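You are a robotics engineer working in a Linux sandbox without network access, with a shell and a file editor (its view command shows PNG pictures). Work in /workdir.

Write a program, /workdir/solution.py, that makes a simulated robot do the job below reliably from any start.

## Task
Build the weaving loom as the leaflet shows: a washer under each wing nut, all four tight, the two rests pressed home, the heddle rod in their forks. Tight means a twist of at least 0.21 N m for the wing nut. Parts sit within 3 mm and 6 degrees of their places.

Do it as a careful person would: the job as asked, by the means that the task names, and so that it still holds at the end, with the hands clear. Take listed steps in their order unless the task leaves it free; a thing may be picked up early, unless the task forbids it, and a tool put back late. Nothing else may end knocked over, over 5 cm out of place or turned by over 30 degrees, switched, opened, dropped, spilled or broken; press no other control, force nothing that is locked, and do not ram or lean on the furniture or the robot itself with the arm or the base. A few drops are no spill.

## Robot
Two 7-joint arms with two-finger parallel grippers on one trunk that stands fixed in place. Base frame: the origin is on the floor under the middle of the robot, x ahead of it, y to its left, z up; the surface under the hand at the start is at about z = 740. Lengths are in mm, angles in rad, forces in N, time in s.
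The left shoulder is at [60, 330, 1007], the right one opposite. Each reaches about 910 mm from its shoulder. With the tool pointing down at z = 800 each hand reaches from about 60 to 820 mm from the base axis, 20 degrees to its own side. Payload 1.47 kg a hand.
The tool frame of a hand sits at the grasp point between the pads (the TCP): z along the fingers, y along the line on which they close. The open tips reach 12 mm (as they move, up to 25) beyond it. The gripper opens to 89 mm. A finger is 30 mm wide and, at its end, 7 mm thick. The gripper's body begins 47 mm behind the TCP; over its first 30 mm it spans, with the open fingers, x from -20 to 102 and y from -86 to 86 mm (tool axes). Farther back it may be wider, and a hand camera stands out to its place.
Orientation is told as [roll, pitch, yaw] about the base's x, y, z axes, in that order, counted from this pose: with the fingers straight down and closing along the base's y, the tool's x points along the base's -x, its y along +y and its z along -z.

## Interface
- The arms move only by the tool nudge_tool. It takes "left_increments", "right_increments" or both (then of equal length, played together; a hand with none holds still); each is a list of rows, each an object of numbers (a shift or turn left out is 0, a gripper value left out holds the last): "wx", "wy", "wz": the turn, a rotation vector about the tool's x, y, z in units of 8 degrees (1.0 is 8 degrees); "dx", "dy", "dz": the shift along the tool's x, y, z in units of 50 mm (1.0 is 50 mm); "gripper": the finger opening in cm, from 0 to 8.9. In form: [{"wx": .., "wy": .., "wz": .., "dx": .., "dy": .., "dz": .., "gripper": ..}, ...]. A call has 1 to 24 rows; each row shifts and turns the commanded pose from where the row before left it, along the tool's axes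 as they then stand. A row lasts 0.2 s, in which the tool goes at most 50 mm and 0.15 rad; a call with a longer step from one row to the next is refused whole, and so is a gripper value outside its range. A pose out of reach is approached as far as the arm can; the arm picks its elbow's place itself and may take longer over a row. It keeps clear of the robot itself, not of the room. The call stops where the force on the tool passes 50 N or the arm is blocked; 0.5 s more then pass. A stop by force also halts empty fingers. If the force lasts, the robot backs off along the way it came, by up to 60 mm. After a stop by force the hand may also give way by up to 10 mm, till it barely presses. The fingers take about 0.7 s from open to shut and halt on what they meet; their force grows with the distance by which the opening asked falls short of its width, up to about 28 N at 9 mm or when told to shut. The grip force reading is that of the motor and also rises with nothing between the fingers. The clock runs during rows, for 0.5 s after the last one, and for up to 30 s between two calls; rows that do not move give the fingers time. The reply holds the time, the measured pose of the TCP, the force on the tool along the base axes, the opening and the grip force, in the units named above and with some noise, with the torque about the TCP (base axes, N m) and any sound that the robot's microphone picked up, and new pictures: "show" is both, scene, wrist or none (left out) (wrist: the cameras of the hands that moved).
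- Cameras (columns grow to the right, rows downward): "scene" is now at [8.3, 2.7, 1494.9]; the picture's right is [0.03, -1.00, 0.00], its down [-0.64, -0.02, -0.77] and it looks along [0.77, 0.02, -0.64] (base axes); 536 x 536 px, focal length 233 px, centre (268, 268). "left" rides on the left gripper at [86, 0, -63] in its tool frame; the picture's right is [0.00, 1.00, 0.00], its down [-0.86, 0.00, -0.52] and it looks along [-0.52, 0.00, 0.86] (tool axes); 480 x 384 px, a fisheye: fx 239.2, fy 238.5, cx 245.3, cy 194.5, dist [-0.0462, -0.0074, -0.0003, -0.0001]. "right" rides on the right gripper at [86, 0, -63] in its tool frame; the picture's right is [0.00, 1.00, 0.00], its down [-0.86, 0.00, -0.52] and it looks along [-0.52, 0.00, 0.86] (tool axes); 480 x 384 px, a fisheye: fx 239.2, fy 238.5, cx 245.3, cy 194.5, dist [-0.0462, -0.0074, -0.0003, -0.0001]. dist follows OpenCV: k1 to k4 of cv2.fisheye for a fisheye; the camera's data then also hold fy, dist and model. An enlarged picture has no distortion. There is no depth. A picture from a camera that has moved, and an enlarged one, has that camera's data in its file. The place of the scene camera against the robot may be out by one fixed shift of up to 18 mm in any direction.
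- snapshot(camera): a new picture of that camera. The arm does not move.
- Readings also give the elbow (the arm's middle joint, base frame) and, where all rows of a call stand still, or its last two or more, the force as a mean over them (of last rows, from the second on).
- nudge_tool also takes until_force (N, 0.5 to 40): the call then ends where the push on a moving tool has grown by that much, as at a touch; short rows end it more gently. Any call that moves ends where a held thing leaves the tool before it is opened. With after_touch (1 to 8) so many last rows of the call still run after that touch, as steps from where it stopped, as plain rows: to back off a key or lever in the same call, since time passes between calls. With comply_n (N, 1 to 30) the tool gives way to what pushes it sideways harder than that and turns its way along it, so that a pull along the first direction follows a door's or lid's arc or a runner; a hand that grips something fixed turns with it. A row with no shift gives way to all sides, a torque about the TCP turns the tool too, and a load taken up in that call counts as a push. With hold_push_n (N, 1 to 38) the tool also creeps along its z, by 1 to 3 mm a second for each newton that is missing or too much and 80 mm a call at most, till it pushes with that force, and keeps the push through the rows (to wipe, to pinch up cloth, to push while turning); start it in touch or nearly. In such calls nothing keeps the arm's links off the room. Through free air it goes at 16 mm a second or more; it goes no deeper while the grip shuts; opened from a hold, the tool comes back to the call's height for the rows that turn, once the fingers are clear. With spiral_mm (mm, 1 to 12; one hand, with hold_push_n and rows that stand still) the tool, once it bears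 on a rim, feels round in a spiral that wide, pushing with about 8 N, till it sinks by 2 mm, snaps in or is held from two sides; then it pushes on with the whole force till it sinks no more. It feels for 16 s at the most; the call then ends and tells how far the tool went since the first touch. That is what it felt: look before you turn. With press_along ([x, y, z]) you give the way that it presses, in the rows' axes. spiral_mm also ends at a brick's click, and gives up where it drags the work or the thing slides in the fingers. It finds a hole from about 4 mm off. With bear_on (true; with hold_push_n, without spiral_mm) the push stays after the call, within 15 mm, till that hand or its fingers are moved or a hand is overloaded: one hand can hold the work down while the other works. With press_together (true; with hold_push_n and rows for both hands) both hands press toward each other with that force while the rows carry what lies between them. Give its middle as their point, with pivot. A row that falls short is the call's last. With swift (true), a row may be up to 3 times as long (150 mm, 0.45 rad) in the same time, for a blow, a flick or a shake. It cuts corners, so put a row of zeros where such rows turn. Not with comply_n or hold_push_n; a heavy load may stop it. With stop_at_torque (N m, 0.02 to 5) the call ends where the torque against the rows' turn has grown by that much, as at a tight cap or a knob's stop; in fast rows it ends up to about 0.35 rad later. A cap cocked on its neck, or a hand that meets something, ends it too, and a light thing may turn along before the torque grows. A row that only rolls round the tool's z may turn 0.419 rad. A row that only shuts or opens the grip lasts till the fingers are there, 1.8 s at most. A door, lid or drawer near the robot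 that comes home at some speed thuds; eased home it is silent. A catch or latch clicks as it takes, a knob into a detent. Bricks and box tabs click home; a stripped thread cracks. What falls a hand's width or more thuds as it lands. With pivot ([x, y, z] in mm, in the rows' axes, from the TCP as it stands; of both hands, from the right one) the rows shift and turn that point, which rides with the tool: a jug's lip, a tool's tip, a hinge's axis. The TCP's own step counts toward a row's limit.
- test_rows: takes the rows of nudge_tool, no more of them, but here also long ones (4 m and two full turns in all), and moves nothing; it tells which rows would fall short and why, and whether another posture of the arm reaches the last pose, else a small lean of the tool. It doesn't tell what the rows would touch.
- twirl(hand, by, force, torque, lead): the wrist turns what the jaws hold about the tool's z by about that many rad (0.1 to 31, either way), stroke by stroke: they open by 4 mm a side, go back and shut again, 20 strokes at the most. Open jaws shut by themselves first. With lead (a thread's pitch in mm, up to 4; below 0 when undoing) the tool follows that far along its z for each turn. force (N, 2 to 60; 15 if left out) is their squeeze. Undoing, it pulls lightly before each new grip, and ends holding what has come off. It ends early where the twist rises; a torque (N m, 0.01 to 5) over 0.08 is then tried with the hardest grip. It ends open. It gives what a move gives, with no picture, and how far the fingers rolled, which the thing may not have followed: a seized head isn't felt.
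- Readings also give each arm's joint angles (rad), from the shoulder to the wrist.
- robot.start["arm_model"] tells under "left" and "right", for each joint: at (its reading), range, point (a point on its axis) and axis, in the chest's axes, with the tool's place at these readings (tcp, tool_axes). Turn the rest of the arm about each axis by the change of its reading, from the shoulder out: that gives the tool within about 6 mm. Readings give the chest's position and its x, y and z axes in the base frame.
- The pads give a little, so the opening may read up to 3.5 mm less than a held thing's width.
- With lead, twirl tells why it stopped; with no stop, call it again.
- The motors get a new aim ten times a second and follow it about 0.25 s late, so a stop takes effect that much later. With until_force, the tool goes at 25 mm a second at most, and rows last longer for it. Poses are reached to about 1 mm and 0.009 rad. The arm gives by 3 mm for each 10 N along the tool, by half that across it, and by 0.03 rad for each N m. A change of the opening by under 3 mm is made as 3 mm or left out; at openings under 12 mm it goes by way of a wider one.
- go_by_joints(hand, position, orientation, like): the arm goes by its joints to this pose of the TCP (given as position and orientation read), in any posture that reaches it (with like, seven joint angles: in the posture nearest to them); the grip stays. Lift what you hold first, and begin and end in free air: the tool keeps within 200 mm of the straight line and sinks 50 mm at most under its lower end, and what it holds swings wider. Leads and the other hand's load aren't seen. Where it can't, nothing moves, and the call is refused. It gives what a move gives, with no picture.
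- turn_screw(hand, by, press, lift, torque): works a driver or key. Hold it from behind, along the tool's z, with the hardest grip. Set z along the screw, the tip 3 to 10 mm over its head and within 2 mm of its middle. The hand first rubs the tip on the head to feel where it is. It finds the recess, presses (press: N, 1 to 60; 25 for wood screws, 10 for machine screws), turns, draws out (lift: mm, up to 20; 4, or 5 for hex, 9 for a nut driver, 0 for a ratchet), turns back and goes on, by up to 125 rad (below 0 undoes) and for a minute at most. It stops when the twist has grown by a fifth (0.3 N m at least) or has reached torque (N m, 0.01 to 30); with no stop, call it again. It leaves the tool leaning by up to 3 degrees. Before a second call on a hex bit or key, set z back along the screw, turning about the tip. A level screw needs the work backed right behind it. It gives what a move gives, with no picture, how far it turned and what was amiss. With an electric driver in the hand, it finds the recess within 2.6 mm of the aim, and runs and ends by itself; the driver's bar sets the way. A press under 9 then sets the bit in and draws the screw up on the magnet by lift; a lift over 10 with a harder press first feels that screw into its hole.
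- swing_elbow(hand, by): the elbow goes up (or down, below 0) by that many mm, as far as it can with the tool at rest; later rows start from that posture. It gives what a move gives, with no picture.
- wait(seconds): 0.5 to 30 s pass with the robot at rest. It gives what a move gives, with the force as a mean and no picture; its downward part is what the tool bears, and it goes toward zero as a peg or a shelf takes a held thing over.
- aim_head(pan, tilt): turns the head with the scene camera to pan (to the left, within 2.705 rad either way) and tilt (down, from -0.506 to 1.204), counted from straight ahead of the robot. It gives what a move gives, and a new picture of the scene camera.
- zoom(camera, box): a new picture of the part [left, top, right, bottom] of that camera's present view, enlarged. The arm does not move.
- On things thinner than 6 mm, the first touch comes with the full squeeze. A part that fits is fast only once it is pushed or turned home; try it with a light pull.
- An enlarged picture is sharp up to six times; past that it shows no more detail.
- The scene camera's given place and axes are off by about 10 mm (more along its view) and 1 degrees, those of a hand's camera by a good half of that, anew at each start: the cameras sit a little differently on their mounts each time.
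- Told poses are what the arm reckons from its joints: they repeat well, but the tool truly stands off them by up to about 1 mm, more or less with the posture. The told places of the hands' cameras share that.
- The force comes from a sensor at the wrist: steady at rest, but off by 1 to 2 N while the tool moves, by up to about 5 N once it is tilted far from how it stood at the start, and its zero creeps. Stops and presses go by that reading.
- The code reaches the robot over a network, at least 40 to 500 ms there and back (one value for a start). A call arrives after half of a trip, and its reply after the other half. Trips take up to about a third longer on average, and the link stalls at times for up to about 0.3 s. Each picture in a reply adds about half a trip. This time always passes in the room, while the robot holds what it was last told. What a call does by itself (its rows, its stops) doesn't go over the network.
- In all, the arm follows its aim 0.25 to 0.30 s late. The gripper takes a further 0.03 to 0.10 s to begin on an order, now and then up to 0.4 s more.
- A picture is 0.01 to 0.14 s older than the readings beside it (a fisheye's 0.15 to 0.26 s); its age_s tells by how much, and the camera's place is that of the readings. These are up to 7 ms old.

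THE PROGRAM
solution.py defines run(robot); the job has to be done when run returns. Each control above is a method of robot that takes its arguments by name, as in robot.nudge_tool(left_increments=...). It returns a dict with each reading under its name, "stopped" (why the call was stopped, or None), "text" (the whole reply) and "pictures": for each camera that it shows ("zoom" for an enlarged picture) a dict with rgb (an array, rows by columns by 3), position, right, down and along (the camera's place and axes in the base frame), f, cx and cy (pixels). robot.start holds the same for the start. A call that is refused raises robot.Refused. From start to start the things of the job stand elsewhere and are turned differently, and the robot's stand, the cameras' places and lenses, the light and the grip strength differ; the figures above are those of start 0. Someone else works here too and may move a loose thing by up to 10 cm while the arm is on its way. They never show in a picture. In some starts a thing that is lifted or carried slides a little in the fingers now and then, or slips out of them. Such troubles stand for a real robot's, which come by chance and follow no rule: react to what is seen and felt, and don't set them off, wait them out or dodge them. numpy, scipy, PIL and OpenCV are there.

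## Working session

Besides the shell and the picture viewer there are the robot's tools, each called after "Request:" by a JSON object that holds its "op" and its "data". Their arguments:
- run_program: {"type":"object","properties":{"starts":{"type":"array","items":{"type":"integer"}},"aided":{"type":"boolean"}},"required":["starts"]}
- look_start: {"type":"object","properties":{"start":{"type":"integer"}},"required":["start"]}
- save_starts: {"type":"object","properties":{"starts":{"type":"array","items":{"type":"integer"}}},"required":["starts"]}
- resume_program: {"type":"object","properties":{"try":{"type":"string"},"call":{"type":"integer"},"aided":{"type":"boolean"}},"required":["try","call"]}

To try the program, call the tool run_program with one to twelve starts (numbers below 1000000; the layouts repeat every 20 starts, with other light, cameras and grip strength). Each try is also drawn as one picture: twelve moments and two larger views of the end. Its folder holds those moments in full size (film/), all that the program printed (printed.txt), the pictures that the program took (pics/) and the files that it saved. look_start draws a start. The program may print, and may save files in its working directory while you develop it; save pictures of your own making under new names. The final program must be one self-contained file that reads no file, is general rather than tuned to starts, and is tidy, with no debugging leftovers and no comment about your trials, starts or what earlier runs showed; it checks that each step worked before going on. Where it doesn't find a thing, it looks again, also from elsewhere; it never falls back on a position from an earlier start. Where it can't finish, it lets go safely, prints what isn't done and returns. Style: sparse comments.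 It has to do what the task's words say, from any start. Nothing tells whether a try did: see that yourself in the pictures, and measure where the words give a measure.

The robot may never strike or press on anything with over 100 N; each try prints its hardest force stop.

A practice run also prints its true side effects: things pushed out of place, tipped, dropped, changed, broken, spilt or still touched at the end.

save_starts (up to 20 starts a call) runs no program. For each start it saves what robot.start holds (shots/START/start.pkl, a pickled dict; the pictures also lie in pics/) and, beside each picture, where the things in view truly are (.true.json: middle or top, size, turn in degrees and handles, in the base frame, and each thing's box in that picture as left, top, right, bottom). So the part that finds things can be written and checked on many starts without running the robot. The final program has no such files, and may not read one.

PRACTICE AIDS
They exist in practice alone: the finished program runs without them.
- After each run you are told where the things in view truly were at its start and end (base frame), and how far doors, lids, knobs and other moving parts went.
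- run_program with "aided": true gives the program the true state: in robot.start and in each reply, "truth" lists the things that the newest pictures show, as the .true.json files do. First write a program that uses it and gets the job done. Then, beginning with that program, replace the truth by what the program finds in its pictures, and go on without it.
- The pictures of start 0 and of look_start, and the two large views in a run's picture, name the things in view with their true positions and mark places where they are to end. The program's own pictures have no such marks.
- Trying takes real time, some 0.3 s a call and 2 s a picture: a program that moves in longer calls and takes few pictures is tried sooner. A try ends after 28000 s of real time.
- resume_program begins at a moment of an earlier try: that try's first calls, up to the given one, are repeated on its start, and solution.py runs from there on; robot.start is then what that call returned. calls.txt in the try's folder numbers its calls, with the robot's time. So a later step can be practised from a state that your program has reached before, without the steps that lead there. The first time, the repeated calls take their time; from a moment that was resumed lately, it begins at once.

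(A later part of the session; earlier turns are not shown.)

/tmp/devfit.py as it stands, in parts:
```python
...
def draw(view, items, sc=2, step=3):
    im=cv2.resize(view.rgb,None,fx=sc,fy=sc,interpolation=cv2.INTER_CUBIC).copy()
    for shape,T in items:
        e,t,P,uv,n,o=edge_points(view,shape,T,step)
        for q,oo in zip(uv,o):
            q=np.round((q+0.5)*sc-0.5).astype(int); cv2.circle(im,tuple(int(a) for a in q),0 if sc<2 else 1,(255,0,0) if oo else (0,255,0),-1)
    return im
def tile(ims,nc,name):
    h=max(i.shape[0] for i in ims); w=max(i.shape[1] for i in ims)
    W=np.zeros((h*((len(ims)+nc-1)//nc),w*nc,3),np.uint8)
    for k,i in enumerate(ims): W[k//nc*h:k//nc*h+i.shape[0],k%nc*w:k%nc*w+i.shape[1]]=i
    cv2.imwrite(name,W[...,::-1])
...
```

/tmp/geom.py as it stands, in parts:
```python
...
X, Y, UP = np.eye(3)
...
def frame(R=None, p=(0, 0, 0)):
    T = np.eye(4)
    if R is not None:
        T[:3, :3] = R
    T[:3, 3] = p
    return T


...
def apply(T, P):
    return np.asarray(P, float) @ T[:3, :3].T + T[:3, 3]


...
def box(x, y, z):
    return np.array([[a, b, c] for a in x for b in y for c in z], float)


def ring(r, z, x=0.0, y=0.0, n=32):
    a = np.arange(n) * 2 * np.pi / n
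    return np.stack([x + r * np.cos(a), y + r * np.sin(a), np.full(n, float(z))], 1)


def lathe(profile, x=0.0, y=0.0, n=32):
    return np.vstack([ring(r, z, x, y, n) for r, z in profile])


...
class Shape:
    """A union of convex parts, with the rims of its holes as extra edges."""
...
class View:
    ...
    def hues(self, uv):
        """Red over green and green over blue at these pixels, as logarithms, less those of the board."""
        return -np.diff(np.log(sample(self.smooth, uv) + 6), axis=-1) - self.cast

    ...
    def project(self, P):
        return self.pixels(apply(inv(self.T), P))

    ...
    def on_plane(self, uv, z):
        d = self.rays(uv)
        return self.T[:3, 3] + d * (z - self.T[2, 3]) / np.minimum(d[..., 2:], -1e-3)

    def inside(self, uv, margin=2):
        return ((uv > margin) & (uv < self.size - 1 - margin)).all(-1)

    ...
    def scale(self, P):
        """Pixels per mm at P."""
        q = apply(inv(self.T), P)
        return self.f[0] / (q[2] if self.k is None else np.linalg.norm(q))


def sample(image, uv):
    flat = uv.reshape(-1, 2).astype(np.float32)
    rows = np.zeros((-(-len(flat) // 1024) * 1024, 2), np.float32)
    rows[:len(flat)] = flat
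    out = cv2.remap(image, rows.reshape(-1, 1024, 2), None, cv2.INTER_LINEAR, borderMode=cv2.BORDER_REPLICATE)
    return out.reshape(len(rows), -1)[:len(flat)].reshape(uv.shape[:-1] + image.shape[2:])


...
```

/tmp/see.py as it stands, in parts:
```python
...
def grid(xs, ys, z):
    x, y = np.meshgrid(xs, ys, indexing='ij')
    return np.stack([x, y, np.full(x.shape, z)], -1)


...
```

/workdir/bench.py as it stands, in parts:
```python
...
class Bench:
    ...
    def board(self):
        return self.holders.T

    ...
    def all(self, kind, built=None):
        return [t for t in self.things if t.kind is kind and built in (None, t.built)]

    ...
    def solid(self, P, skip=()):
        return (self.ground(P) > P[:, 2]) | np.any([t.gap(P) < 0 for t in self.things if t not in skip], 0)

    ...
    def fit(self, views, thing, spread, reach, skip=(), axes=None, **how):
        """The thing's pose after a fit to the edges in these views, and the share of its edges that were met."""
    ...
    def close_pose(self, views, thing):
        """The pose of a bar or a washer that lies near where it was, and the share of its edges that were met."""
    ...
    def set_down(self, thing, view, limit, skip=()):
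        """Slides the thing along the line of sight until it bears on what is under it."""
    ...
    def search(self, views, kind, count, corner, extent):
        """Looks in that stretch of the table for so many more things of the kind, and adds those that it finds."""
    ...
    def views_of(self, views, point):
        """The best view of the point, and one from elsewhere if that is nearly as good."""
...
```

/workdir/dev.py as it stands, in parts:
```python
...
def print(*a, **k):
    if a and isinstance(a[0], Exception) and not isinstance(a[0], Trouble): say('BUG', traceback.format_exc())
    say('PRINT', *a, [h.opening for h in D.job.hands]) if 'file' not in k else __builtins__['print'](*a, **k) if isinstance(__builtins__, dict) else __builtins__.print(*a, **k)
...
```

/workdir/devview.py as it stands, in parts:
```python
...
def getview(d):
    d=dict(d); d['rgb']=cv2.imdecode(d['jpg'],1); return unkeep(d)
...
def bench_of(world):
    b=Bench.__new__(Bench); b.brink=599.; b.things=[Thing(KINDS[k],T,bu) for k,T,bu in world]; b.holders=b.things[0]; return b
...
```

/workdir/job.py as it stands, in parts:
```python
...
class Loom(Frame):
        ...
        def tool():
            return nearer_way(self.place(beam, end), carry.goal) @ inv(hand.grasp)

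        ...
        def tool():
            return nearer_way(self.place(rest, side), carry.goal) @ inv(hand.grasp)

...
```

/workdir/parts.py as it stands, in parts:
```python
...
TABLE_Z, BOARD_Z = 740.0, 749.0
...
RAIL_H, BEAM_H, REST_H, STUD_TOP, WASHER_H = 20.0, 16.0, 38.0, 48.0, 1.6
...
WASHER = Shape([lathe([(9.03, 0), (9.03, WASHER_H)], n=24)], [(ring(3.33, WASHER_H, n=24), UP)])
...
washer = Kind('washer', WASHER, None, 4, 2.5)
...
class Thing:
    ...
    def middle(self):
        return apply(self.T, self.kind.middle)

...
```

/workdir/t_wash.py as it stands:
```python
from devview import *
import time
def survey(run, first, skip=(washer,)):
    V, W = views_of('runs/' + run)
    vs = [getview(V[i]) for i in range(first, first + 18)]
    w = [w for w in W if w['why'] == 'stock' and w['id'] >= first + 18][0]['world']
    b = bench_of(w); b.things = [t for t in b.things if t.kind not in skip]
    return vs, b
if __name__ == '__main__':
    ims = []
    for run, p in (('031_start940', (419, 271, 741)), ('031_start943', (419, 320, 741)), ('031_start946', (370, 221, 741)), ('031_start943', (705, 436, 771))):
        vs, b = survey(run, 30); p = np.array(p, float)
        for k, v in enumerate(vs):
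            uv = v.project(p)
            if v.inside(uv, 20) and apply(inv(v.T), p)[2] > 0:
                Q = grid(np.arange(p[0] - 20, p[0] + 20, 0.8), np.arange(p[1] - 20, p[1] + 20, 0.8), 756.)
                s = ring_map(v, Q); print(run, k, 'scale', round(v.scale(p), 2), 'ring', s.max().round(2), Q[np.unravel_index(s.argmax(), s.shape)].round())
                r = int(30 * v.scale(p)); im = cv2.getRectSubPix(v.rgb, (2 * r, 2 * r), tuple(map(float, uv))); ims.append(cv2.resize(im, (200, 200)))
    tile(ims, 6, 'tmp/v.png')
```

View /workdir/tmp/v.png

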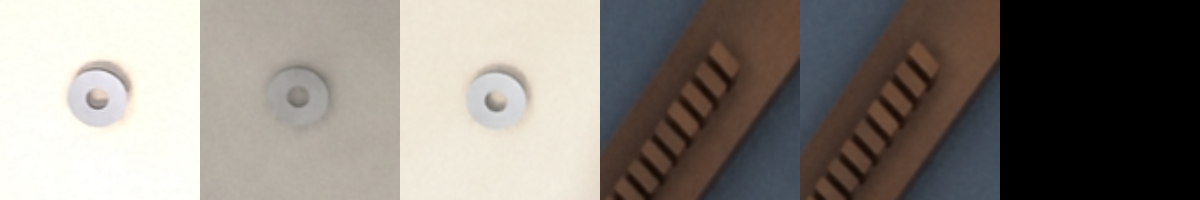

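```bash
cd /workdir && cat > t_wash2.py <<'EOF'
from t_wash import *
import see, bench as B
def ring2(view, P):
    cell = P[1, 0, 0] - P[0, 0, 0]
    uv = view.project(P)
    shade = np.log(sample(view.smooth, uv) + 15)
    spread = grid(*[np.arange(-int(13 / cell), int(13 / cell) + 1) * cell] * 2, 0)
    r, sector = np.linalg.norm(spread, axis=-1), np.arctan2(spread[..., 1], spread[..., 0]) // (np.pi / 3) % 6
    def mean(image, mask):
        return cv2.filter2D(image, -1, np.float32(mask / mask.sum()))
    body = mean(shade, (r > 4.2) & (r < 8.2))
    mottle = np.sqrt(np.maximum(mean(shade ** 2, (r > 4.2) & (r < 8.2)) - body ** 2, 0).sum(-1))
    outer = np.sort([np.linalg.norm(body - mean(shade, (r > 9.6) & (r < 11.2) & (sector == k)), axis=-1) for k in range(6)], 0)[1:4].mean(0)
    inner = np.sqrt(np.maximum(mean(shade ** 2, r < 2.8) - 2 * body * mean(shade, r < 2.8) + body ** 2, 0).sum(-1))
    return np.minimum(outer, inner) / (mottle + 0.05) * view.inside(uv, 20)
def cands(b, views, rm, top=14):
    P = grid(*(np.arange(c, c + e, 1.5) for c, e in zip(b.board[:2, 3] - [420, 560], (600, 1170))), BOARD_Z + 7)
    peaks = []
    for view in views:
        corners = view.on_plane(box((0, view.size[0]), (0, view.size[1]), (0,))[:, :2], P[0, 0, 2])
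        low, high = np.maximum(corners.min(0), P[0, 0]), np.minimum(corners.max(0), P[-1, -1])
        if (high - low)[:2].min() > 30:
            Q = grid(np.arange(low[0], high[0], 0.8), np.arange(low[1], high[1], 0.8), P[0, 0, 2])
            score = rm(view, Q)
            tops = (score == cv2.dilate(score, np.ones((15, 15), np.uint8))) & (score > 0.5)
            peaks += [(s, p, view) for s, p in zip(score[tops], Q[tops])]
    out = []
    for rank, (s, place, view) in enumerate(sorted(peaks, key=lambda f: -f[0])[:60]):
        sight = np.array([view.on_plane(view.project(place), z + WASHER_H) for z in np.arange(BOARD_Z + 45, TABLE_Z - 1, -0.5)])
        blocked = b.solid(sight - WASHER_H * UP, b.all(washer) + b.all(nut))
        thing = Thing(washer, frame(b.board[:3, :3], sight[blocked.argmax()] - UP if blocked.any() else place))
        b.set_down(thing, view, 20)
        thing.T, met = b.fit([view], thing, [3, 3, 0.3, 0, 0, 0], 2, step=2)
        hue = np.median(view.hues(view.project(apply(thing.T, ring(6, 1.6)))), 0)
        if met > 0.5: out.append(f'  #{rank} s {s:.2f} met {met:.2f} hue {hue.round(2)} {thing.middle.round()}')
    return len(peaks), out
if __name__ == '__main__':
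    for run, first in (('031_start940', 30), ('031_start943', 30), ('031_start943', 72), ('031_start945', 33)):
        vs, b = survey(run, first)
        for rm in (ring_map, ring2):
            t = time.time(); n, out = cands(b, vs, rm); print(run, first, rm.__name__, n, f'{time.time()-t:.1f}s'); print('\n'.join(out))
EOF
python3 t_wash2.py
```

```text
031_start940 30 ring_map 250 7.3s
  #0 s 13.25 met 0.97 hue [0.14 0.17] [ 750. -124.  757.]
  #1 s 11.12 met 1.00 hue [0.14 0.16] [ 689. -124.  757.]
  #2 s 10.07 met 1.00 hue [0.14 0.16] [ 689. -124.  757.]
  #3 s 9.07 met 1.00 hue [0.14 0.16] [ 689. -124.  757.]
  #4 s 7.54 met 1.00 hue [0.14 0.17] [ 629. -124.  757.]
  #5 s 7.49 met 1.00 hue [0.14 0.17] [ 629. -124.  757.]
  #6 s 6.87 met 1.00 hue [0.14 0.17] [ 629. -124.  757.]
  #7 s 6.86 met 1.00 hue [0.15 0.17] [ 629. -124.  757.]
  #10 s 1.27 met 1.00 hue [0.35 0.79] [ 630. -328.  747.]
  #11 s 1.23 met 0.58 hue [0.33 0.78] [ 631. -327.  747.]
  #12 s 1.10 met 0.94 hue [0.11 0.1 ] [419. 272. 741.]
  #20 s 0.84 met 0.54 hue [0.44 0.37] [726. 444. 773.]
  #21 s 0.84 met 0.55 hue [0.49 0.4 ] [642. 384. 773.]
  #22 s 0.82 met 0.50 hue [0.47 0.38] [624. 384. 773.]
  #24 s 0.81 met 0.59 hue [0.49 0.4 ] [668. 384. 773.]
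  #25 s 0.81 met 0.56 hue [0.45 0.38] [728. 445. 773.]
  #26 s 0.81 met 0.65 hue [0.42 0.36] [632. -70. 772.]
  #27 s 0.81 met 0.62 hue [0.5 0.4] [651. 384. 773.]
  #28 s 0.81 met 0.58 hue [0.43 0.36] [725. 445. 773.]
  #31 s 0.80 met 0.63 hue [0.49 0.4 ] [669. 385. 773.]
  #32 s 0.79 met 0.69 hue [0.51 0.43] [698. 384. 773.]
  #33 s 0.79 met 0.64 hue [0.5  0.43] [704. 385. 774.]
  #34 s 0.79 met 0.60 hue [0.5  0.43] [698. 385. 773.]
  #35 s 0.79 met 0.61 hue [0.42 0.36] [692. -68. 773.]
  #36 s 0.78 met 0.63 hue [0.49 0.4 ] [663. 385. 773.]
  #38 s 0.78 met 0.65 hue [0.5 0.4] [648. 384. 773.]
  #39 s 0.78 met 0.54 hue [0.5  0.41] [648. 384. 773.]
  #41 s 0.77 met 0.58 hue [0.48 0.38] [627. 384. 773.]
  #42 s 0.77 met 0.67 hue [0.48 0.39] [675. 385. 773.]
  #43 s 0.77 met 0.65 hue [0.48 0.38] [626. 384. 773.]
  #44 s 0.77 met 0.68 hue [0.48 0.4 ] [674. 385. 773.]
  #45 s 0.77 met 0.70 hue [0.49 0.4 ] [686. 385. 773.]
  #46 s 0.77 met 0.53 hue [0.48 0.39] [627. 384. 773.]
  #47 s 0.77 met 0.69 hue [0.49 0.43] [704. 385. 774.]
  #48 s 0.77 met 0.57 hue [0.51 0.43] [690. 384. 773.]
  #50 s 0.76 met 0.58 hue [0.45 0.37] [733. 445. 773.]
  #51 s 0.76 met 0.60 hue [0.46 0.37] [621. 385. 773.]
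  #52 s 0.76 met 0.64 hue [0.44 0.38] [632. -68. 772.]
  #53 s 0.75 met 0.64 hue [0.48 0.39] [681. 385. 773.]
  #54 s 0.75 met 0.57 hue [0.49 0.4 ] [660. 384. 773.]
  #55 s 0.75 met 0.54 hue [0.51 0.42] [686. 384. 773.]
  #57 s 0.75 met 0.63 hue [0.5 0.4] [660. 384. 773.]
  #58 s 0.75 met 0.52 hue [0.49 0.4 ] [636. 385. 773.]
  #59 s 0.75 met 0.51 hue [0.5  0.41] [672. 384. 773.]
031_start940 30 ring2 1267 11.0s
  #0 s 13.70 met 0.97 hue [0.14 0.17] [ 750. -124.  757.]
  #1 s 11.40 met 1.00 hue [0.14 0.16] [ 689. -124.  757.]
  #2 s 10.39 met 1.00 hue [0.14 0.16] [ 689. -124.  757.]
  #3 s 9.37 met 1.00 hue [0.14 0.16] [ 689. -124.  757.]
  #4 s 7.33 met 1.00 hue [0.14 0.17] [ 629. -124.  757.]
  #5 s 7.29 met 1.00 hue [0.14 0.17] [ 629. -124.  757.]
  #6 s 6.61 met 1.00 hue [0.15 0.17] [ 629. -124.  757.]
  #7 s 6.56 met 1.00 hue [0.14 0.17] [ 629. -124.  757.]
  #8 s 1.87 met 0.94 hue [0.11 0.1 ] [419. 272. 741.]
  #11 s 1.50 met 1.00 hue [0.34 0.86] [ 628. -329.  747.]
  #12 s 1.25 met 0.69 hue [0.3  0.61] [ 632. -327.  747.]
  #39 s 0.94 met 0.63 hue [0.35 0.5 ] [ 602. -253.  763.]
  #41 s 0.94 met 0.56 hue [0.33 0.45] [771. 253. 798.]
  #49 s 0.92 met 0.51 hue [0.34 0.44] [ 561. -252.  763.]
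  #51 s 0.92 met 0.55 hue [0.35 0.5 ] [ 602. -253.  763.]
031_start943 30 ring_map 250 4.1s
  #0 s 10.63 met 1.00 hue [0.15 0.17] [691. -75. 757.]
  #1 s 10.62 met 1.00 hue [0.16 0.17] [691. -75. 757.]
  #2 s 10.20 met 0.95 hue [0.16 0.17] [751. -75. 757.]
  #3 s 8.55 met 1.00 hue [0.16 0.17] [691. -75. 757.]
  #4 s 8.00 met 1.00 hue [0.16 0.17] [630. -75. 757.]
  #5 s 7.51 met 1.00 hue [0.16 0.17] [630. -75. 757.]
  #6 s 7.18 met 1.00 hue [0.16 0.17] [630. -75. 757.]
  #7 s 6.96 met 1.00 hue [0.16 0.17] [630. -75. 757.]
  #9 s 0.94 met 0.63 hue [0.42 1.18] [ 622. -296.  747.]
  #10 s 0.90 met 0.53 hue [0.41 1.  ] [ 619. -298.  747.]
  #16 s 0.80 met 0.58 hue [0.47 0.41] [723. 529. 772.]
  #17 s 0.80 met 0.66 hue [0.44 0.38] [705. 436. 771.]
  #18 s 0.79 met 0.75 hue [0.15 0.15] [419. 321. 741.]
  #19 s 0.76 met 0.58 hue [0.41 0.34] [643. 436. 770.]
  #20 s 0.75 met 0.56 hue [0.46 0.39] [725. -16. 774.]
  #21 s 0.75 met 0.63 hue [0.45 0.38] [701. -16. 773.]
  #24 s 0.75 met 0.53 hue [0.42 0.34] [644. 436. 770.]
  #26 s 0.75 met 0.66 hue [0.43 0.36] [688. 436. 771.]
  #27 s 0.74 met 0.60 hue [0.46 0.39] [719. -17. 774.]
  #30 s 0.74 met 0.57 hue [0.38 0.3 ] [613. 437. 769.]
  #31 s 0.74 met 0.60 hue [0.42 0.34] [679. 436. 770.]
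  #32 s 0.73 met 0.70 hue [0.38 0.31] [613. 437. 769.]
  #34 s 0.73 met 0.59 hue [0.45 0.38] [707. -18. 773.]
  #35 s 0.73 met 0.55 hue [0.44 0.38] [705. 436. 771.]
  #36 s 0.73 met 0.57 hue [0.46 0.39] [713. -18. 773.]
  #37 s 0.73 met 0.52 hue [0.44 0.37] [691. 437. 771.]
  #39 s 0.72 met 0.52 hue [0.37 0.31] [616. 439. 769.]
  #41 s 0.72 met 0.52 hue [0.42 0.35] [685. 436. 771.]
  #42 s 0.72 met 0.64 hue [0.45 0.39] [690. -18. 773.]
  #43 s 0.72 met 0.50 hue [0.45 0.38] [713. -18. 773.]
  #45 s 0.71 met 0.51 hue [0.39 0.32] [622. 439. 769.]
  #46 s 0.71 met 0.57 hue [0.41 0.34] [650. 435. 770.]
  #47 s 0.71 met 0.57 hue [0.42 0.35] [658. 437. 770.]
  #48 s 0.71 met 0.53 hue [0.41 0.36] [670. 435. 770.]
  #49 s 0.70 met 0.60 hue [0.47 0.39] [678. -18. 773.]
  #50 s 0.70 met 0.56 hue [0.42 0.35] [658. 435. 770.]
  #51 s 0.70 met 0.56 hue [0.42 0.35] [670. 437. 770.]
  #52 s 0.70 met 0.65 hue [0.45 0.37] [654. -15. 772.]
  #53 s 0.70 met 0.53 hue [0.41 0.34] [634. 439. 770.]
  #55 s 0.70 met 0.61 hue [0.46 0.39] [678. -18. 773.]
  #56 s 0.70 met 0.58 hue [0.42 0.34] [679. 437. 770.]
  #57 s 0.70 met 0.55 hue [0.43 0.35] [676. 436. 770.]
  #58 s 0.70 met 0.65 hue [0.45 0.36] [700. 436. 771.]
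  #59 s 0.69 met 0.61 hue [0.44 0.37] [700. 436. 771.]
031_start943 30 ring2 1235 8.3s
  #0 s 11.00 met 1.00 hue [0.16 0.17] [691. -75. 757.]
  #1 s 10.93 met 1.00 hue [0.15 0.17] [691. -75. 757.]
  #2 s 10.67 met 0.95 hue [0.16 0.17] [751. -75. 757.]
  #3 s 8.93 met 1.00 hue [0.16 0.17] [691. -75. 757.]
  #4 s 8.26 met 1.00 hue [0.16 0.17] [630. -75. 757.]
  #5 s 7.85 met 1.00 hue [0.16 0.17] [630. -75. 757.]
  #6 s 7.50 met 1.00 hue [0.16 0.17] [630. -75. 757.]
  #7 s 7.31 met 1.00 hue [0.16 0.17] [630. -75. 757.]
  #9 s 1.33 met 0.51 hue [0.42 1.17] [ 621. -295.  747.]
  #12 s 1.21 met 0.61 hue [0.4  1.03] [ 620. -293.  747.]
  #14 s 1.12 met 0.51 hue [0.39 0.9 ] [ 627. -286.  747.]
  #19 s 1.09 met 0.63 hue [0.33 0.57] [ 607. -292.  747.]
  #24 s 1.07 met 0.51 hue [0.39 0.29] [775. -18. 769.]
  #28 s 1.05 met 0.88 hue [0.35 0.72] [ 550. -144.  756.]
  #31 s 1.02 met 0.53 hue [0.34 0.44] [ 673. -146.  765.]
  #32 s 1.02 met 0.60 hue [0.36 0.29] [581. -16. 764.]
  #35 s 1.01 met 0.57 hue [0.34 0.44] [ 673. -146.  765.]
  #37 s 0.99 met 0.54 hue [0.37 0.26] [582. -17. 765.]
  #44 s 0.97 met 0.62 hue [0.38 0.29] [582. -17. 764.]
  #51 s 0.94 met 0.55 hue [0.37 0.5 ] [ 567. -203.  763.]
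  #52 s 0.93 met 0.56 hue [0.36 0.49] [ 605. -203.  763.]
  #56 s 0.92 met 0.58 hue [0.37 0.51] [ 603. -203.  763.]
031_start943 72 ring_map 278 2.4s
  #0 s 10.95 met 1.00 hue [0.14 0.14] [513. 368. 750.]
  #1 s 10.35 met 1.00 hue [0.16 0.16] [751. -74. 757.]
  #2 s 9.14 met 1.00 hue [0.14 0.14] [513. 368. 750.]
  #3 s 9.02 met 1.00 hue [0.16 0.17] [751. -74. 757.]
  #4 s 8.27 met 1.00 hue [0.15 0.16] [691. -74. 757.]
  #5 s 8.25 met 1.00 hue [0.15 0.16] [691. -74. 757.]
  #6 s 2.11 met 0.98 hue [0.14 0.14] [419. 321. 741.]
  #16 s 0.82 met 0.54 hue [0.36 0.28] [663. 436. 773.]
  #18 s 0.81 met 0.62 hue [0.36 0.29] [622. 435. 773.]
  #20 s 0.80 met 0.56 hue [0.34 0.28] [613. 436. 773.]
  #23 s 0.79 met 0.51 hue [0.34 0.26] [613. 435. 773.]
  #25 s 0.77 met 0.62 hue [0.37 0.3 ] [673. 436. 773.]
  #28 s 0.76 met 0.56 hue [0.38 0.3 ] [687. 436. 773.]
  #29 s 0.76 met 0.67 hue [0.4  0.33] [705. 436. 773.]
  #30 s 0.76 met 0.52 hue [0.35 0.28] [657. 436. 773.]
  #32 s 0.75 met 0.51 hue [0.35 0.27] [621. 436. 773.]
  #37 s 0.75 met 0.53 hue [0.36 0.28] [651. 435. 773.]
  #38 s 0.75 met 0.60 hue [0.39 0.31] [687. 436. 773.]
  #40 s 0.74 met 0.64 hue [0.35 0.27] [643. 436. 773.]
  #41 s 0.74 met 0.61 hue [0.45 0.38] [747. 530. 773.]
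  #42 s 0.74 met 0.53 hue [0.36 0.29] [657. 436. 773.]
  #43 s 0.73 met 0.61 hue [0.35 0.28] [628. 435. 773.]
  #50 s 0.72 met 0.61 hue [0.35 0.28] [633. 435. 773.]
  #52 s 0.72 met 0.64 hue [0.39 0.32] [699. 437. 773.]
  #53 s 0.72 met 0.57 hue [0.38 0.3 ] [675. 435. 773.]
  #58 s 0.71 met 0.52 hue [0.41 0.34] [705. 435. 773.]
031_start943 72 ring2 1356 4.7s
  #0 s 10.90 met 1.00 hue [0.14 0.14] [513. 368. 750.]
  #1 s 10.68 met 1.00 hue [0.16 0.16] [751. -74. 757.]
  #2 s 9.36 met 1.00 hue [0.16 0.17] [751. -74. 757.]
  #3 s 9.28 met 1.00 hue [0.14 0.14] [513. 368. 750.]
  #4 s 8.63 met 1.00 hue [0.15 0.16] [691. -74. 757.]
  #5 s 8.61 met 1.00 hue [0.15 0.16] [691. -74. 757.]
  #6 s 2.12 met 0.98 hue [0.14 0.14] [419. 321. 741.]
  #13 s 1.08 met 0.68 hue [0.4  1.04] [ 620. -295.  747.]
  #20 s 1.05 met 0.58 hue [0.4  1.06] [ 620. -294.  747.]
  #23 s 1.05 met 0.70 hue [0.4  1.02] [ 619. -296.  747.]
  #28 s 1.02 met 0.54 hue [0.3  0.55] [ 609. -292.  747.]
  #39 s 1.00 met 0.52 hue [0.38 0.77] [ 613. -288.  747.]
  #50 s 0.96 met 0.50 hue [0.34 0.45] [ 675. -147.  765.]
  #52 s 0.95 met 0.60 hue [0.46 0.37] [616. -16. 771.]
031_start945 33 ring_map 282 4.0s
  #0 s 8.36 met 0.97 hue [0.16 0.18] [ 750. -125.  757.]
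  #1 s 7.02 met 1.00 hue [0.16 0.18] [ 690. -125.  757.]
  #2 s 6.79 met 1.00 hue [0.16 0.18] [ 690. -125.  757.]
  #3 s 6.02 met 1.00 hue [0.16 0.18] [ 690. -125.  757.]
  #4 s 5.81 met 1.00 hue [0.16 0.19] [ 630. -125.  757.]
  #5 s 5.58 met 1.00 hue [0.16 0.19] [ 630. -125.  757.]
  #6 s 4.83 met 1.00 hue [0.16 0.18] [ 630. -125.  757.]
  #7 s 4.71 met 1.00 hue [0.16 0.19] [ 630. -125.  757.]
  #12 s 0.79 met 0.54 hue [0.44 0.38] [715. 383. 773.]
  #17 s 0.76 met 0.53 hue [0.45 0.4 ] [705. 384. 773.]
  #19 s 0.74 met 0.68 hue [0.4  0.32] [613. 385. 773.]
  #21 s 0.74 met 0.59 hue [0.46 0.39] [719. -69. 773.]
  #23 s 0.73 met 0.54 hue [0.46 0.39] [705. 384. 773.]
  #24 s 0.73 met 0.67 hue [0.47 0.41] [651. -70. 772.]
  #26 s 0.73 met 0.65 hue [0.43 0.35] [685. 384. 773.]
  #27 s 0.72 met 0.63 hue [0.43 0.36] [639. 384. 773.]
  #28 s 0.72 met 0.53 hue [0.42 0.36] [687. 386. 773.]
  #29 s 0.72 met 0.59 hue [0.47 0.4 ] [693. -69. 773.]
  #30 s 0.72 met 0.57 hue [0.44 0.37] [687. 384. 773.]
  #31 s 0.72 met 0.55 hue [0.39 0.32] [613. 385. 773.]
  #32 s 0.72 met 0.59 hue [0.43 0.36] [679. 384. 773.]
  #33 s 0.72 met 0.53 hue [0.44 0.36] [651. 383. 773.]
  #34 s 0.72 met 0.61 hue [0.47 0.4 ] [722. -69. 774.]
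  #35 s 0.71 met 0.69 hue [0.45 0.37] [691. 383. 773.]
  #36 s 0.70 met 0.55 hue [0.43 0.35] [669. 385. 773.]
  #37 s 0.70 met 0.54 hue [0.43 0.36] [637. 384. 773.]
  #38 s 0.70 met 0.51 hue [0.46 0.4 ] [701. -69. 773.]
  #39 s 0.70 met 0.59 hue [0.43 0.36] [679. 385. 773.]
  #40 s 0.70 met 0.68 hue [0.43 0.36] [633. 383. 773.]
  #42 s 0.70 met 0.68 hue [0.47 0.42] [659. -70. 772.]
  #44 s 0.70 met 0.54 hue [0.42 0.35] [639. 386. 773.]
  #45 s 0.69 met 0.56 hue [0.4  0.32] [613. 385. 773.]
  #47 s 0.69 met 0.59 hue [0.46 0.4 ] [693. 384. 773.]
  #49 s 0.69 met 0.55 hue [0.43 0.36] [685. 384. 773.]
  #50 s 0.69 met 0.55 hue [0.43 0.36] [633. 386. 773.]
  #51 s 0.69 met 0.61 hue [0.44 0.37] [681. 384. 773.]
  #53 s 0.69 met 0.53 hue [0.42 0.36] [669. 386. 773.]
  #57 s 0.69 met 0.67 hue [0.47 0.41] [648. -66. 772.]
  #58 s 0.68 met 0.52 hue [0.45 0.38] [707. -69. 773.]
  #59 s 0.68 met 0.60 hue [0.47 0.41] [645. -69. 772.]
031_start945 33 ring2 1232 8.4s
  #0 s 8.83 met 0.97 hue [0.16 0.18] [ 750. -125.  757.]
  #1 s 7.36 met 1.00 hue [0.16 0.18] [ 690. -125.  757.]
  #2 s 7.13 met 1.00 hue [0.16 0.18] [ 690. -125.  757.]
  #3 s 6.45 met 1.00 hue [0.16 0.18] [ 690. -125.  757.]
  #4 s 6.11 met 1.00 hue [0.16 0.19] [ 630. -125.  757.]
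  #5 s 5.86 met 1.00 hue [0.16 0.19] [ 630. -125.  757.]
  #6 s 5.16 met 1.00 hue [0.16 0.18] [ 630. -125.  757.]
  #7 s 5.06 met 1.00 hue [0.16 0.19] [ 630. -125.  757.]
  #15 s 1.01 met 0.65 hue [0.44 0.37] [611. 487. 773.]
  #18 s 0.99 met 0.62 hue [0.37 0.91] [ 555. -217.  756.]
  #24 s 0.97 met 0.59 hue [0.35 0.84] [ 555. -218.  756.]
  #27 s 0.97 met 0.67 hue [0.44 0.38] [611. 487. 773.]
  #28 s 0.97 met 0.60 hue [0.33 0.21] [519. 450. 759.]
  #33 s 0.96 met 0.72 hue [0.46 0.39] [640. 492. 773.]
  #34 s 0.96 met 0.67 hue [0.46 0.39] [634. 491. 773.]
  #39 s 0.95 met 0.55 hue [0.27 0.44] [ 636. -223.  756.]
  #49 s 0.93 met 0.52 hue [0.38 0.51] [ 603. -254.  763.]
  #50 s 0.93 met 0.57 hue [0.32 0.57] [ 636. -223.  756.]
  #57 s 0.93 met 0.63 hue [0.36 0.5 ] [ 567. -254.  763.]
  #58 s 0.92 met 0.51 hue [0.29 0.54] [ 682. -296.  756.]
```

```bash
cd /workdir && cat > t_wash3.py <<'EOF'
from t_wash2 import *
ims = []
for run, i, p in (('031_start943', 71, (512.9, 368.5, 750)), ('031_start941', 74, (461.8, 271, 750)), ('031_start945', 32, (512.9, 170.8, 750))):
    V, W = views_of('runs/' + run); v = getview(V[i]); b = bench_of(V[i]['world']); b.things = [t for t in b.things if t.kind is not washer]
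    ims.append(cv2.resize(v.rgb, (400, 400)))
    for rm in (ring_map, ring2): print(run, rm.__name__, cands(b, [v], rm)[1][:2])
tile(ims, 3, 'tmp/v.png')
EOF
python3 t_wash3.py
```

```text
031_start943 ring_map []
031_start943 ring2 []
031_start941 ring_map []
031_start941 ring2 []
031_start945 ring_map []
031_start945 ring2 []
```

View /workdir/tmp/v.png

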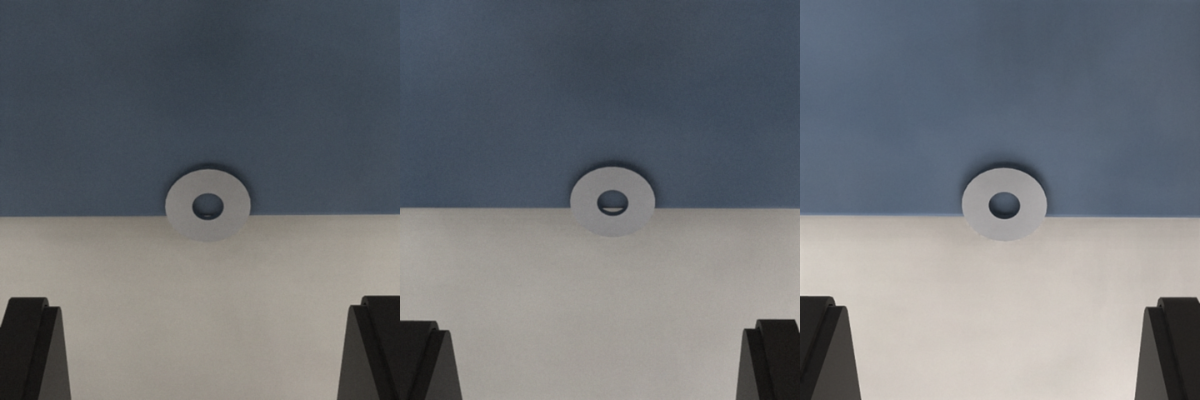

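```bash
cd /workdir && cat > t_wash3.py <<'EOF'
from t_wash2 import *
for run, i, p in (('031_start943', 71, (512.9, 368.5, 750)), ('031_start941', 74, (461.8, 271, 750)), ('031_start945', 32, (512.9, 170.8, 750))):
    V, W = views_of('runs/' + run); v = getview(V[i]); b = bench_of(V[i]['world']); b.things = [t for t in b.things if t.kind is not washer]
    Q = grid(np.arange(p[0] - 35, p[0] + 35, 0.8), np.arange(p[1] - 35, p[1] + 35, 0.8), 756.)
    for rm in (ring_map, ring2):
        s = rm(v, Q); place = Q[np.unravel_index(s.argmax(), s.shape)]
        sight = np.array([v.on_plane(v.project(place), z + WASHER_H) for z in np.arange(BOARD_Z + 45, place[2] - 1, -0.5)])
        blocked = b.solid(sight - WASHER_H * UP)
        thing = Thing(washer, frame(b.board[:3, :3], sight[blocked.argmax()] - UP if blocked.any() else place)); b.set_down(thing, v, 20); T0 = thing.T
        T, met = b.fit([v], thing, [3, 3, 0.3, 0, 0, 0], 2, step=2)
        print(run, s.max().round(2), place.round(1), T0[:3, 3].round(1), T[:3, 3].round(1), round(met, 2), v.T[:3, 3].round(), b.board[:3, 3])
EOF
python3 t_wash3.py
```

```text
031_start943 5.14 [515.5 367.9 756. ] [511.2 367.7 749. ] [512.4 367.9 749. ] 0.39 [600. 372. 894.] [690.4  170.28 749.  ]
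031_start943 4.35 [516.3 367.9 756. ] [512.  367.7 749. ] [512.4 367.9 749. ] 0.39 [600. 372. 894.] [690.4  170.28 749.  ]
031_start941 6.04 [466.  269.6 756. ] [461.2 269.7 749. ] [461.9 270.  749. ] 0.36 [549. 267. 878.] [640.84 171.5  749.  ]
031_start941 4.29 [466.  269.6 756. ] [461.2 269.7 749. ] [461.9 270.  749. ] 0.36 [549. 267. 878.] [640.84 171.5  749.  ]
031_start945 4.93 [516.3 171.8 756. ] [512.1 172.  749. ] [512.9 171.7 749. ] 0.38 [592. 168. 884.] [690.12 120.13 749.  ]
031_start945 3.72 [517.1 171.8 756. ] [513. 172. 749.] [512.9 171.7 749. ] 0.38 [592. 168. 884.] [690.12 120.13 749.  ]
```

```bash
cd /workdir && cat > t_wash3.py <<'EOF'
from t_wash2 import *
ims=[]
for run, i, p in (('031_start943', 71, (511.2, 367.7, 749)), ('031_start941', 74, (461.2, 269.7, 749)), ('031_start945', 32, (512.1, 172, 749))):
    V, W = views_of('runs/' + run); v = getview(V[i]); b = bench_of(V[i]['world']); b.things = [t for t in b.things if t.kind is not washer]
    thing = Thing(washer, frame(p=p))
    T, met = b.fit([v], thing, [3, 3, 0.3, 0, 0, 0], 2, step=2)
    T2, met2 = b.close_pose([v], thing)
    T3, met3 = b.fit([v], thing, [3, 3, 2, 0, 0, 0], 2, step=2)
    print(T[:3,3].round(1), met, T2[:3,3].round(1), met2, T3[:3,3].round(1), met3, v.scale(np.array(p)))
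    im = draw(v, [(WASHER, T)], 3); c = v.project(np.array(p)) * 3
    ims.append(cv2.getRectSubPix(im, (480, 480), tuple(map(float, c))))
tile(ims, 3, 'tmp/v.png')
EOF
python3 t_wash3.py
```

```text
[512.4 367.9 749. ] 0.3928930953001747 [512.4 368.  749.1] 0.38090079459719933 [512.6 368.  749.4] 0.3805108926690744 5.597143991015742
[461.9 270.  749. ] 0.3575745653000104 [462.7 270.  748.7] 0.7042684622339962 [462.  270.  749.2] 0.3577705780549567 5.613452652827876
[512.9 171.7 749. ] 0.38277844980160014 [513.5 171.6 748.8] 0.7033340370438936 [513.3 171.6 748.4] 0.7051583871787763 5.618130748917041
```

View /workdir/tmp/v.png

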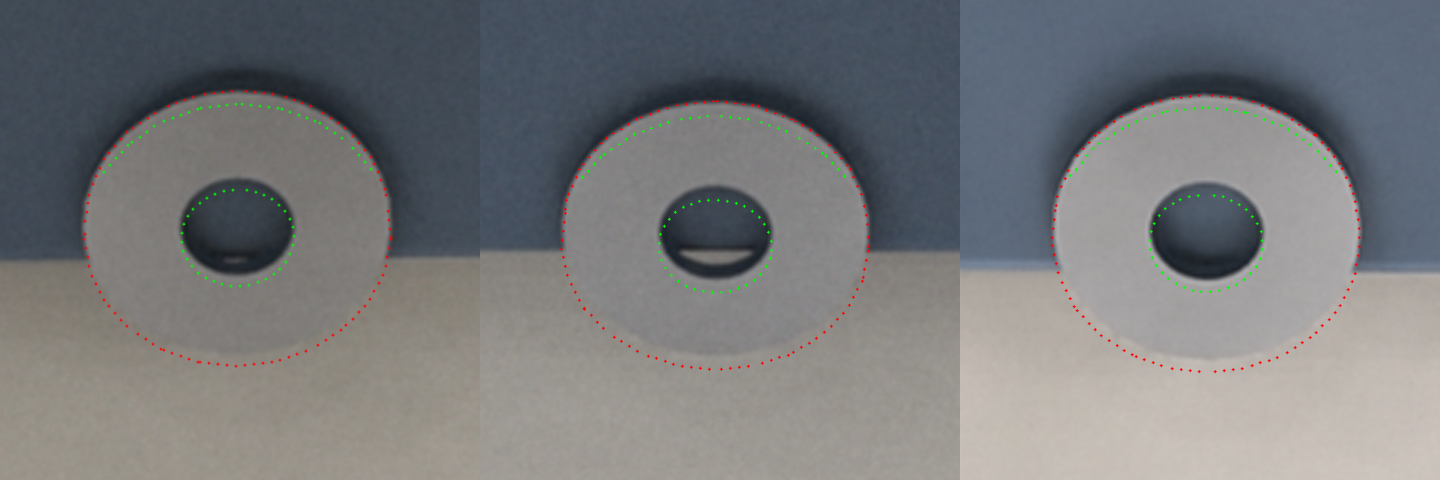

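```bash
cd /workdir && cat > t_wash4.py <<'EOF'
from t_wash2 import *
import re, glob
FACE = Shape([lathe([(9.03, 0), (9.03, WASHER_H)], n=24)], [(ring(3.33, WASHER_H, n=24), UP)], only=lambda P, outline: P[:, 2] > 1.5)
n = 0
for run in ['031_start94%d' % k for k in (0, 1, 2, 5, 7)] + ['029_start263', '029_start267', '029_start274', '029_start271']:
    V, W = views_of('runs/' + run); L = open(f'runs/{run}/dev.log').read().split('\n')
    for k, line in enumerate(L):
        m = re.search(r'inspect v(\d+) . <washer', line)
        if not m: continue
        i = int(m.group(1)); v = getview(V[i]); b = bench_of(V[i]['world'])
        p = np.array(re.search(r'<washer \[(.*?)\]', line).group(1).split(), float)
        thing = min(b.all(washer), key=lambda t: np.linalg.norm(t.T[:3, 3] - p))
        washer.shape = WASHER; T, met = b.close_pose([v], thing)
        washer.shape = FACE; T2, met2 = b.close_pose([v], thing)
        reg = next((re.search(r'd (\[.*?\])', l).group(1) for l in L[k + 1:k + 7] if 'regard' in l), '')
        print(run[-3:], i, T[:3, 3].round(1), f'{met:.2f}', 'new-old in tool', (v.tool[:3, :3].T @ (T2 - T)[:3, 3]).round(1), f'{met2:.2f}', 'z', T2[2, 3].round(1), 'regard', reg[:18])
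EOF
python3 t_wash4.py
```

```text
940 28 [ 569.  -124.6  757.6] 0.90 new-old in tool [-0. -0.  0.] 1.00 z 757.5 regard [ 0.2  0.  -0.4  0
940 48 [ 628.4 -123.7  757.1] 0.84 new-old in tool [ 0.  0. -0.] 1.00 z 757.1 regard [ 0.7  0.   0.2 -0
940 51 [ 569.  -123.1  756.7] 0.87 new-old in tool [-0.  0.  0.] 1.00 z 756.7 regard [ 0.6  0.   0.5 -0
940 52 [ 569.3 -123.6  756.8] 0.88 new-old in tool [-0.  0.  0.] 1.00 z 756.7 regard [ 0.6  0.   0.5 -0
940 58 [511.4 320.3 749.6] 0.78 new-old in tool [ 0. -0. -0.] 0.96 z 749.6 regard [-0.2 -0.  -0.2  0
940 61 [ 569.3 -123.3  756.9] 0.85 new-old in tool [ 0.  0. -0.] 1.00 z 757.0 regard 
941 28 [519.6 -73.1 757.7] 0.85 new-old in tool [ 0.  -0.  -0.1] 1.00 z 757.7 regard [-0.5  0.1  0.2 -0
941 50 [484.4  86.2 769.6] 0.71 new-old in tool [ 0. -0. -0.] 0.93 z 769.6 regard 
941 51 [478.7  87.7 768.5] 0.08 new-old in tool [-6.   3.9  0. ] 0.05 z 768.5 regard 
941 70 [580.1 -73.4 756.1] 0.83 new-old in tool [ 0.1  0.  -0.1] 1.00 z 756.2 regard [-0.8  0.1 -0.1  0
942 28 [519.7 -75.4 757.2] 0.84 new-old in tool [-0.  0.  0.] 1.00 z 757.2 regard [-0.3  0.   0.1  0
942 33 [462.3  66.4 749.2] 0.83 new-old in tool [-0.  0.  0.] 1.00 z 749.2 regard [ 0.2 -0.  -0.2  0
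942 36 [519.2 -75.9 756.8] 0.88 new-old in tool [ 0.  0. -0.] 1.00 z 756.9 regard [-0.2 -0.   0.1 -0
942 37 [578.8 -75.1 757.3] 0.93 new-old in tool [ 0. -0. -0.] 1.00 z 757.3 regard [-0.2 -0.   0.1 -0
945 28 [ 568.9 -124.8  755.7] 0.94 new-old in tool [ 0.   0.  -0.1] 1.00 z 755.7 regard [-0.6  0.   0.   0
945 51 [ 749.9 -124.9  756.6] 0.83 new-old in tool [ 0.   0.  -0.1] 1.00 z 756.7 regard [-0.8  0.1  0.   0
945 56 [512.  221.9 748.3] 0.89 new-old in tool [ 0.  0. -0.] 0.98 z 748.4 regard 
945 57 [520.2 221.6 749. ] 0.06 new-old in tool [-0.  -0.1 -0. ] 0.08 z 749.0 regard 
947 28 [518.6 -74.  757.5] 0.84 new-old in tool [-0. -0.  0.] 1.00 z 757.5 regard [ 0.9  0.  -0.3 -0
947 48 [698.6 -73.5 757. ] 0.83 new-old in tool [ 0. -0. -0.] 1.00 z 757.0 regard [ 0.8  0.   0.2 -0
947 53 [462.   22.1 749.6] 0.76 new-old in tool [ 0.  0. -0.] 0.86 z 749.7 regard 
947 54 [466.7  24.2 749.2] 0.83 new-old in tool [ 0. -0. -0.] 0.88 z 749.3 regard 
947 56 [461.   23.7 749.8] 0.74 new-old in tool [ 0. -0. -0.] 0.85 z 749.8 regard 
947 57 [463.   25.5 748.9] 0.08 new-old in tool [ 0.7 -2.8 -0. ] 0.08 z 749.0 regard 
263 68 [630.1 -75.1 757.1] 0.82 new-old in tool [ 0.  0. -0.] 1.00 z 757.1 regard [-0.8  0.   0.  -0
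263 74 [570.2 -75.3 757.1] 0.82 new-old in tool [ 0.  0. -0.] 1.00 z 757.1 regard [-1.2  0.1 -0.2  0
263 80 [689.9 -75.3 757.2] 0.81 new-old in tool [ 0.1  0.  -0.1] 1.00 z 757.3 regard [-0.6  0.   0.1  0
263 86 [750.  -75.4 757.1] 0.81 new-old in tool [ 0.   0.  -0.1] 0.99 z 757.2 regard [-0.8 -0.   0.3  0
267 68 [519.5 -75.2 757.5] 0.83 new-old in tool [ 0.  0. -0.] 1.00 z 757.6 regard [ 0.5  0.   0.1 -0
267 74 [579.1 -75.2 757.7] 0.84 new-old in tool [-0.  0.  0.] 1.00 z 757.7 regard [ 0.6  0.1  0.   0
267 80 [639.4 -75.2 758. ] 0.90 new-old in tool [ 0.  0. -0.] 1.00 z 758.0 regard [ 0.6  0.1 -0.4  0
267 86 [699.4 -75.4 756.4] 0.90 new-old in tool [ 0.   0.  -0.1] 1.00 z 756.4 regard [ 0.   0.   0.1  0
274 68 [ 698.7 -275.   756.9] 0.86 new-old in tool [ 0. -0. -0.] 1.00 z 757.0 regard [ 0.6  0.   0.2 -0
274 74 [ 518.1 -274.7  756.6] 0.86 new-old in tool [ 0. -0. -0.] 1.00 z 756.6 regard [ 0.8  0.1  0.5 -0
274 80 [ 638.4 -274.8  756.6] 0.86 new-old in tool [ 0. -0. -0.] 1.00 z 756.6 regard [ 0.7  0.1  0.3 -0
274 86 [ 578.1 -274.7  756.7] 0.85 new-old in tool [-0.  0.  0.] 1.00 z 756.7 regard [ 0.7  0.1 -0.  -0
271 98 [ 570.2 -174.2  756.5] 0.83 new-old in tool [ 0. -0. -0.] 1.00 z 756.5 regard [-0.6  0.   0.7 -0
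271 104 [ 628.9 -175.1  757. ] 0.90 new-old in tool [ 0. -0. -0.] 1.00 z 757.0 regard [ 0.1 -0.   0.5  0
271 110 [ 748.9 -173.3  756.8] 0.82 new-old in tool [ 0.1  0.  -0.1] 0.98 z 757.0 regard [ 0.1  0.1 -0.1  0
271 116 [ 689.6 -173.8  757. ] 0.84 new-old in tool [ 0.  0. -0.] 1.00 z 757.0 regard [-0.5  0.1  0.   0
```

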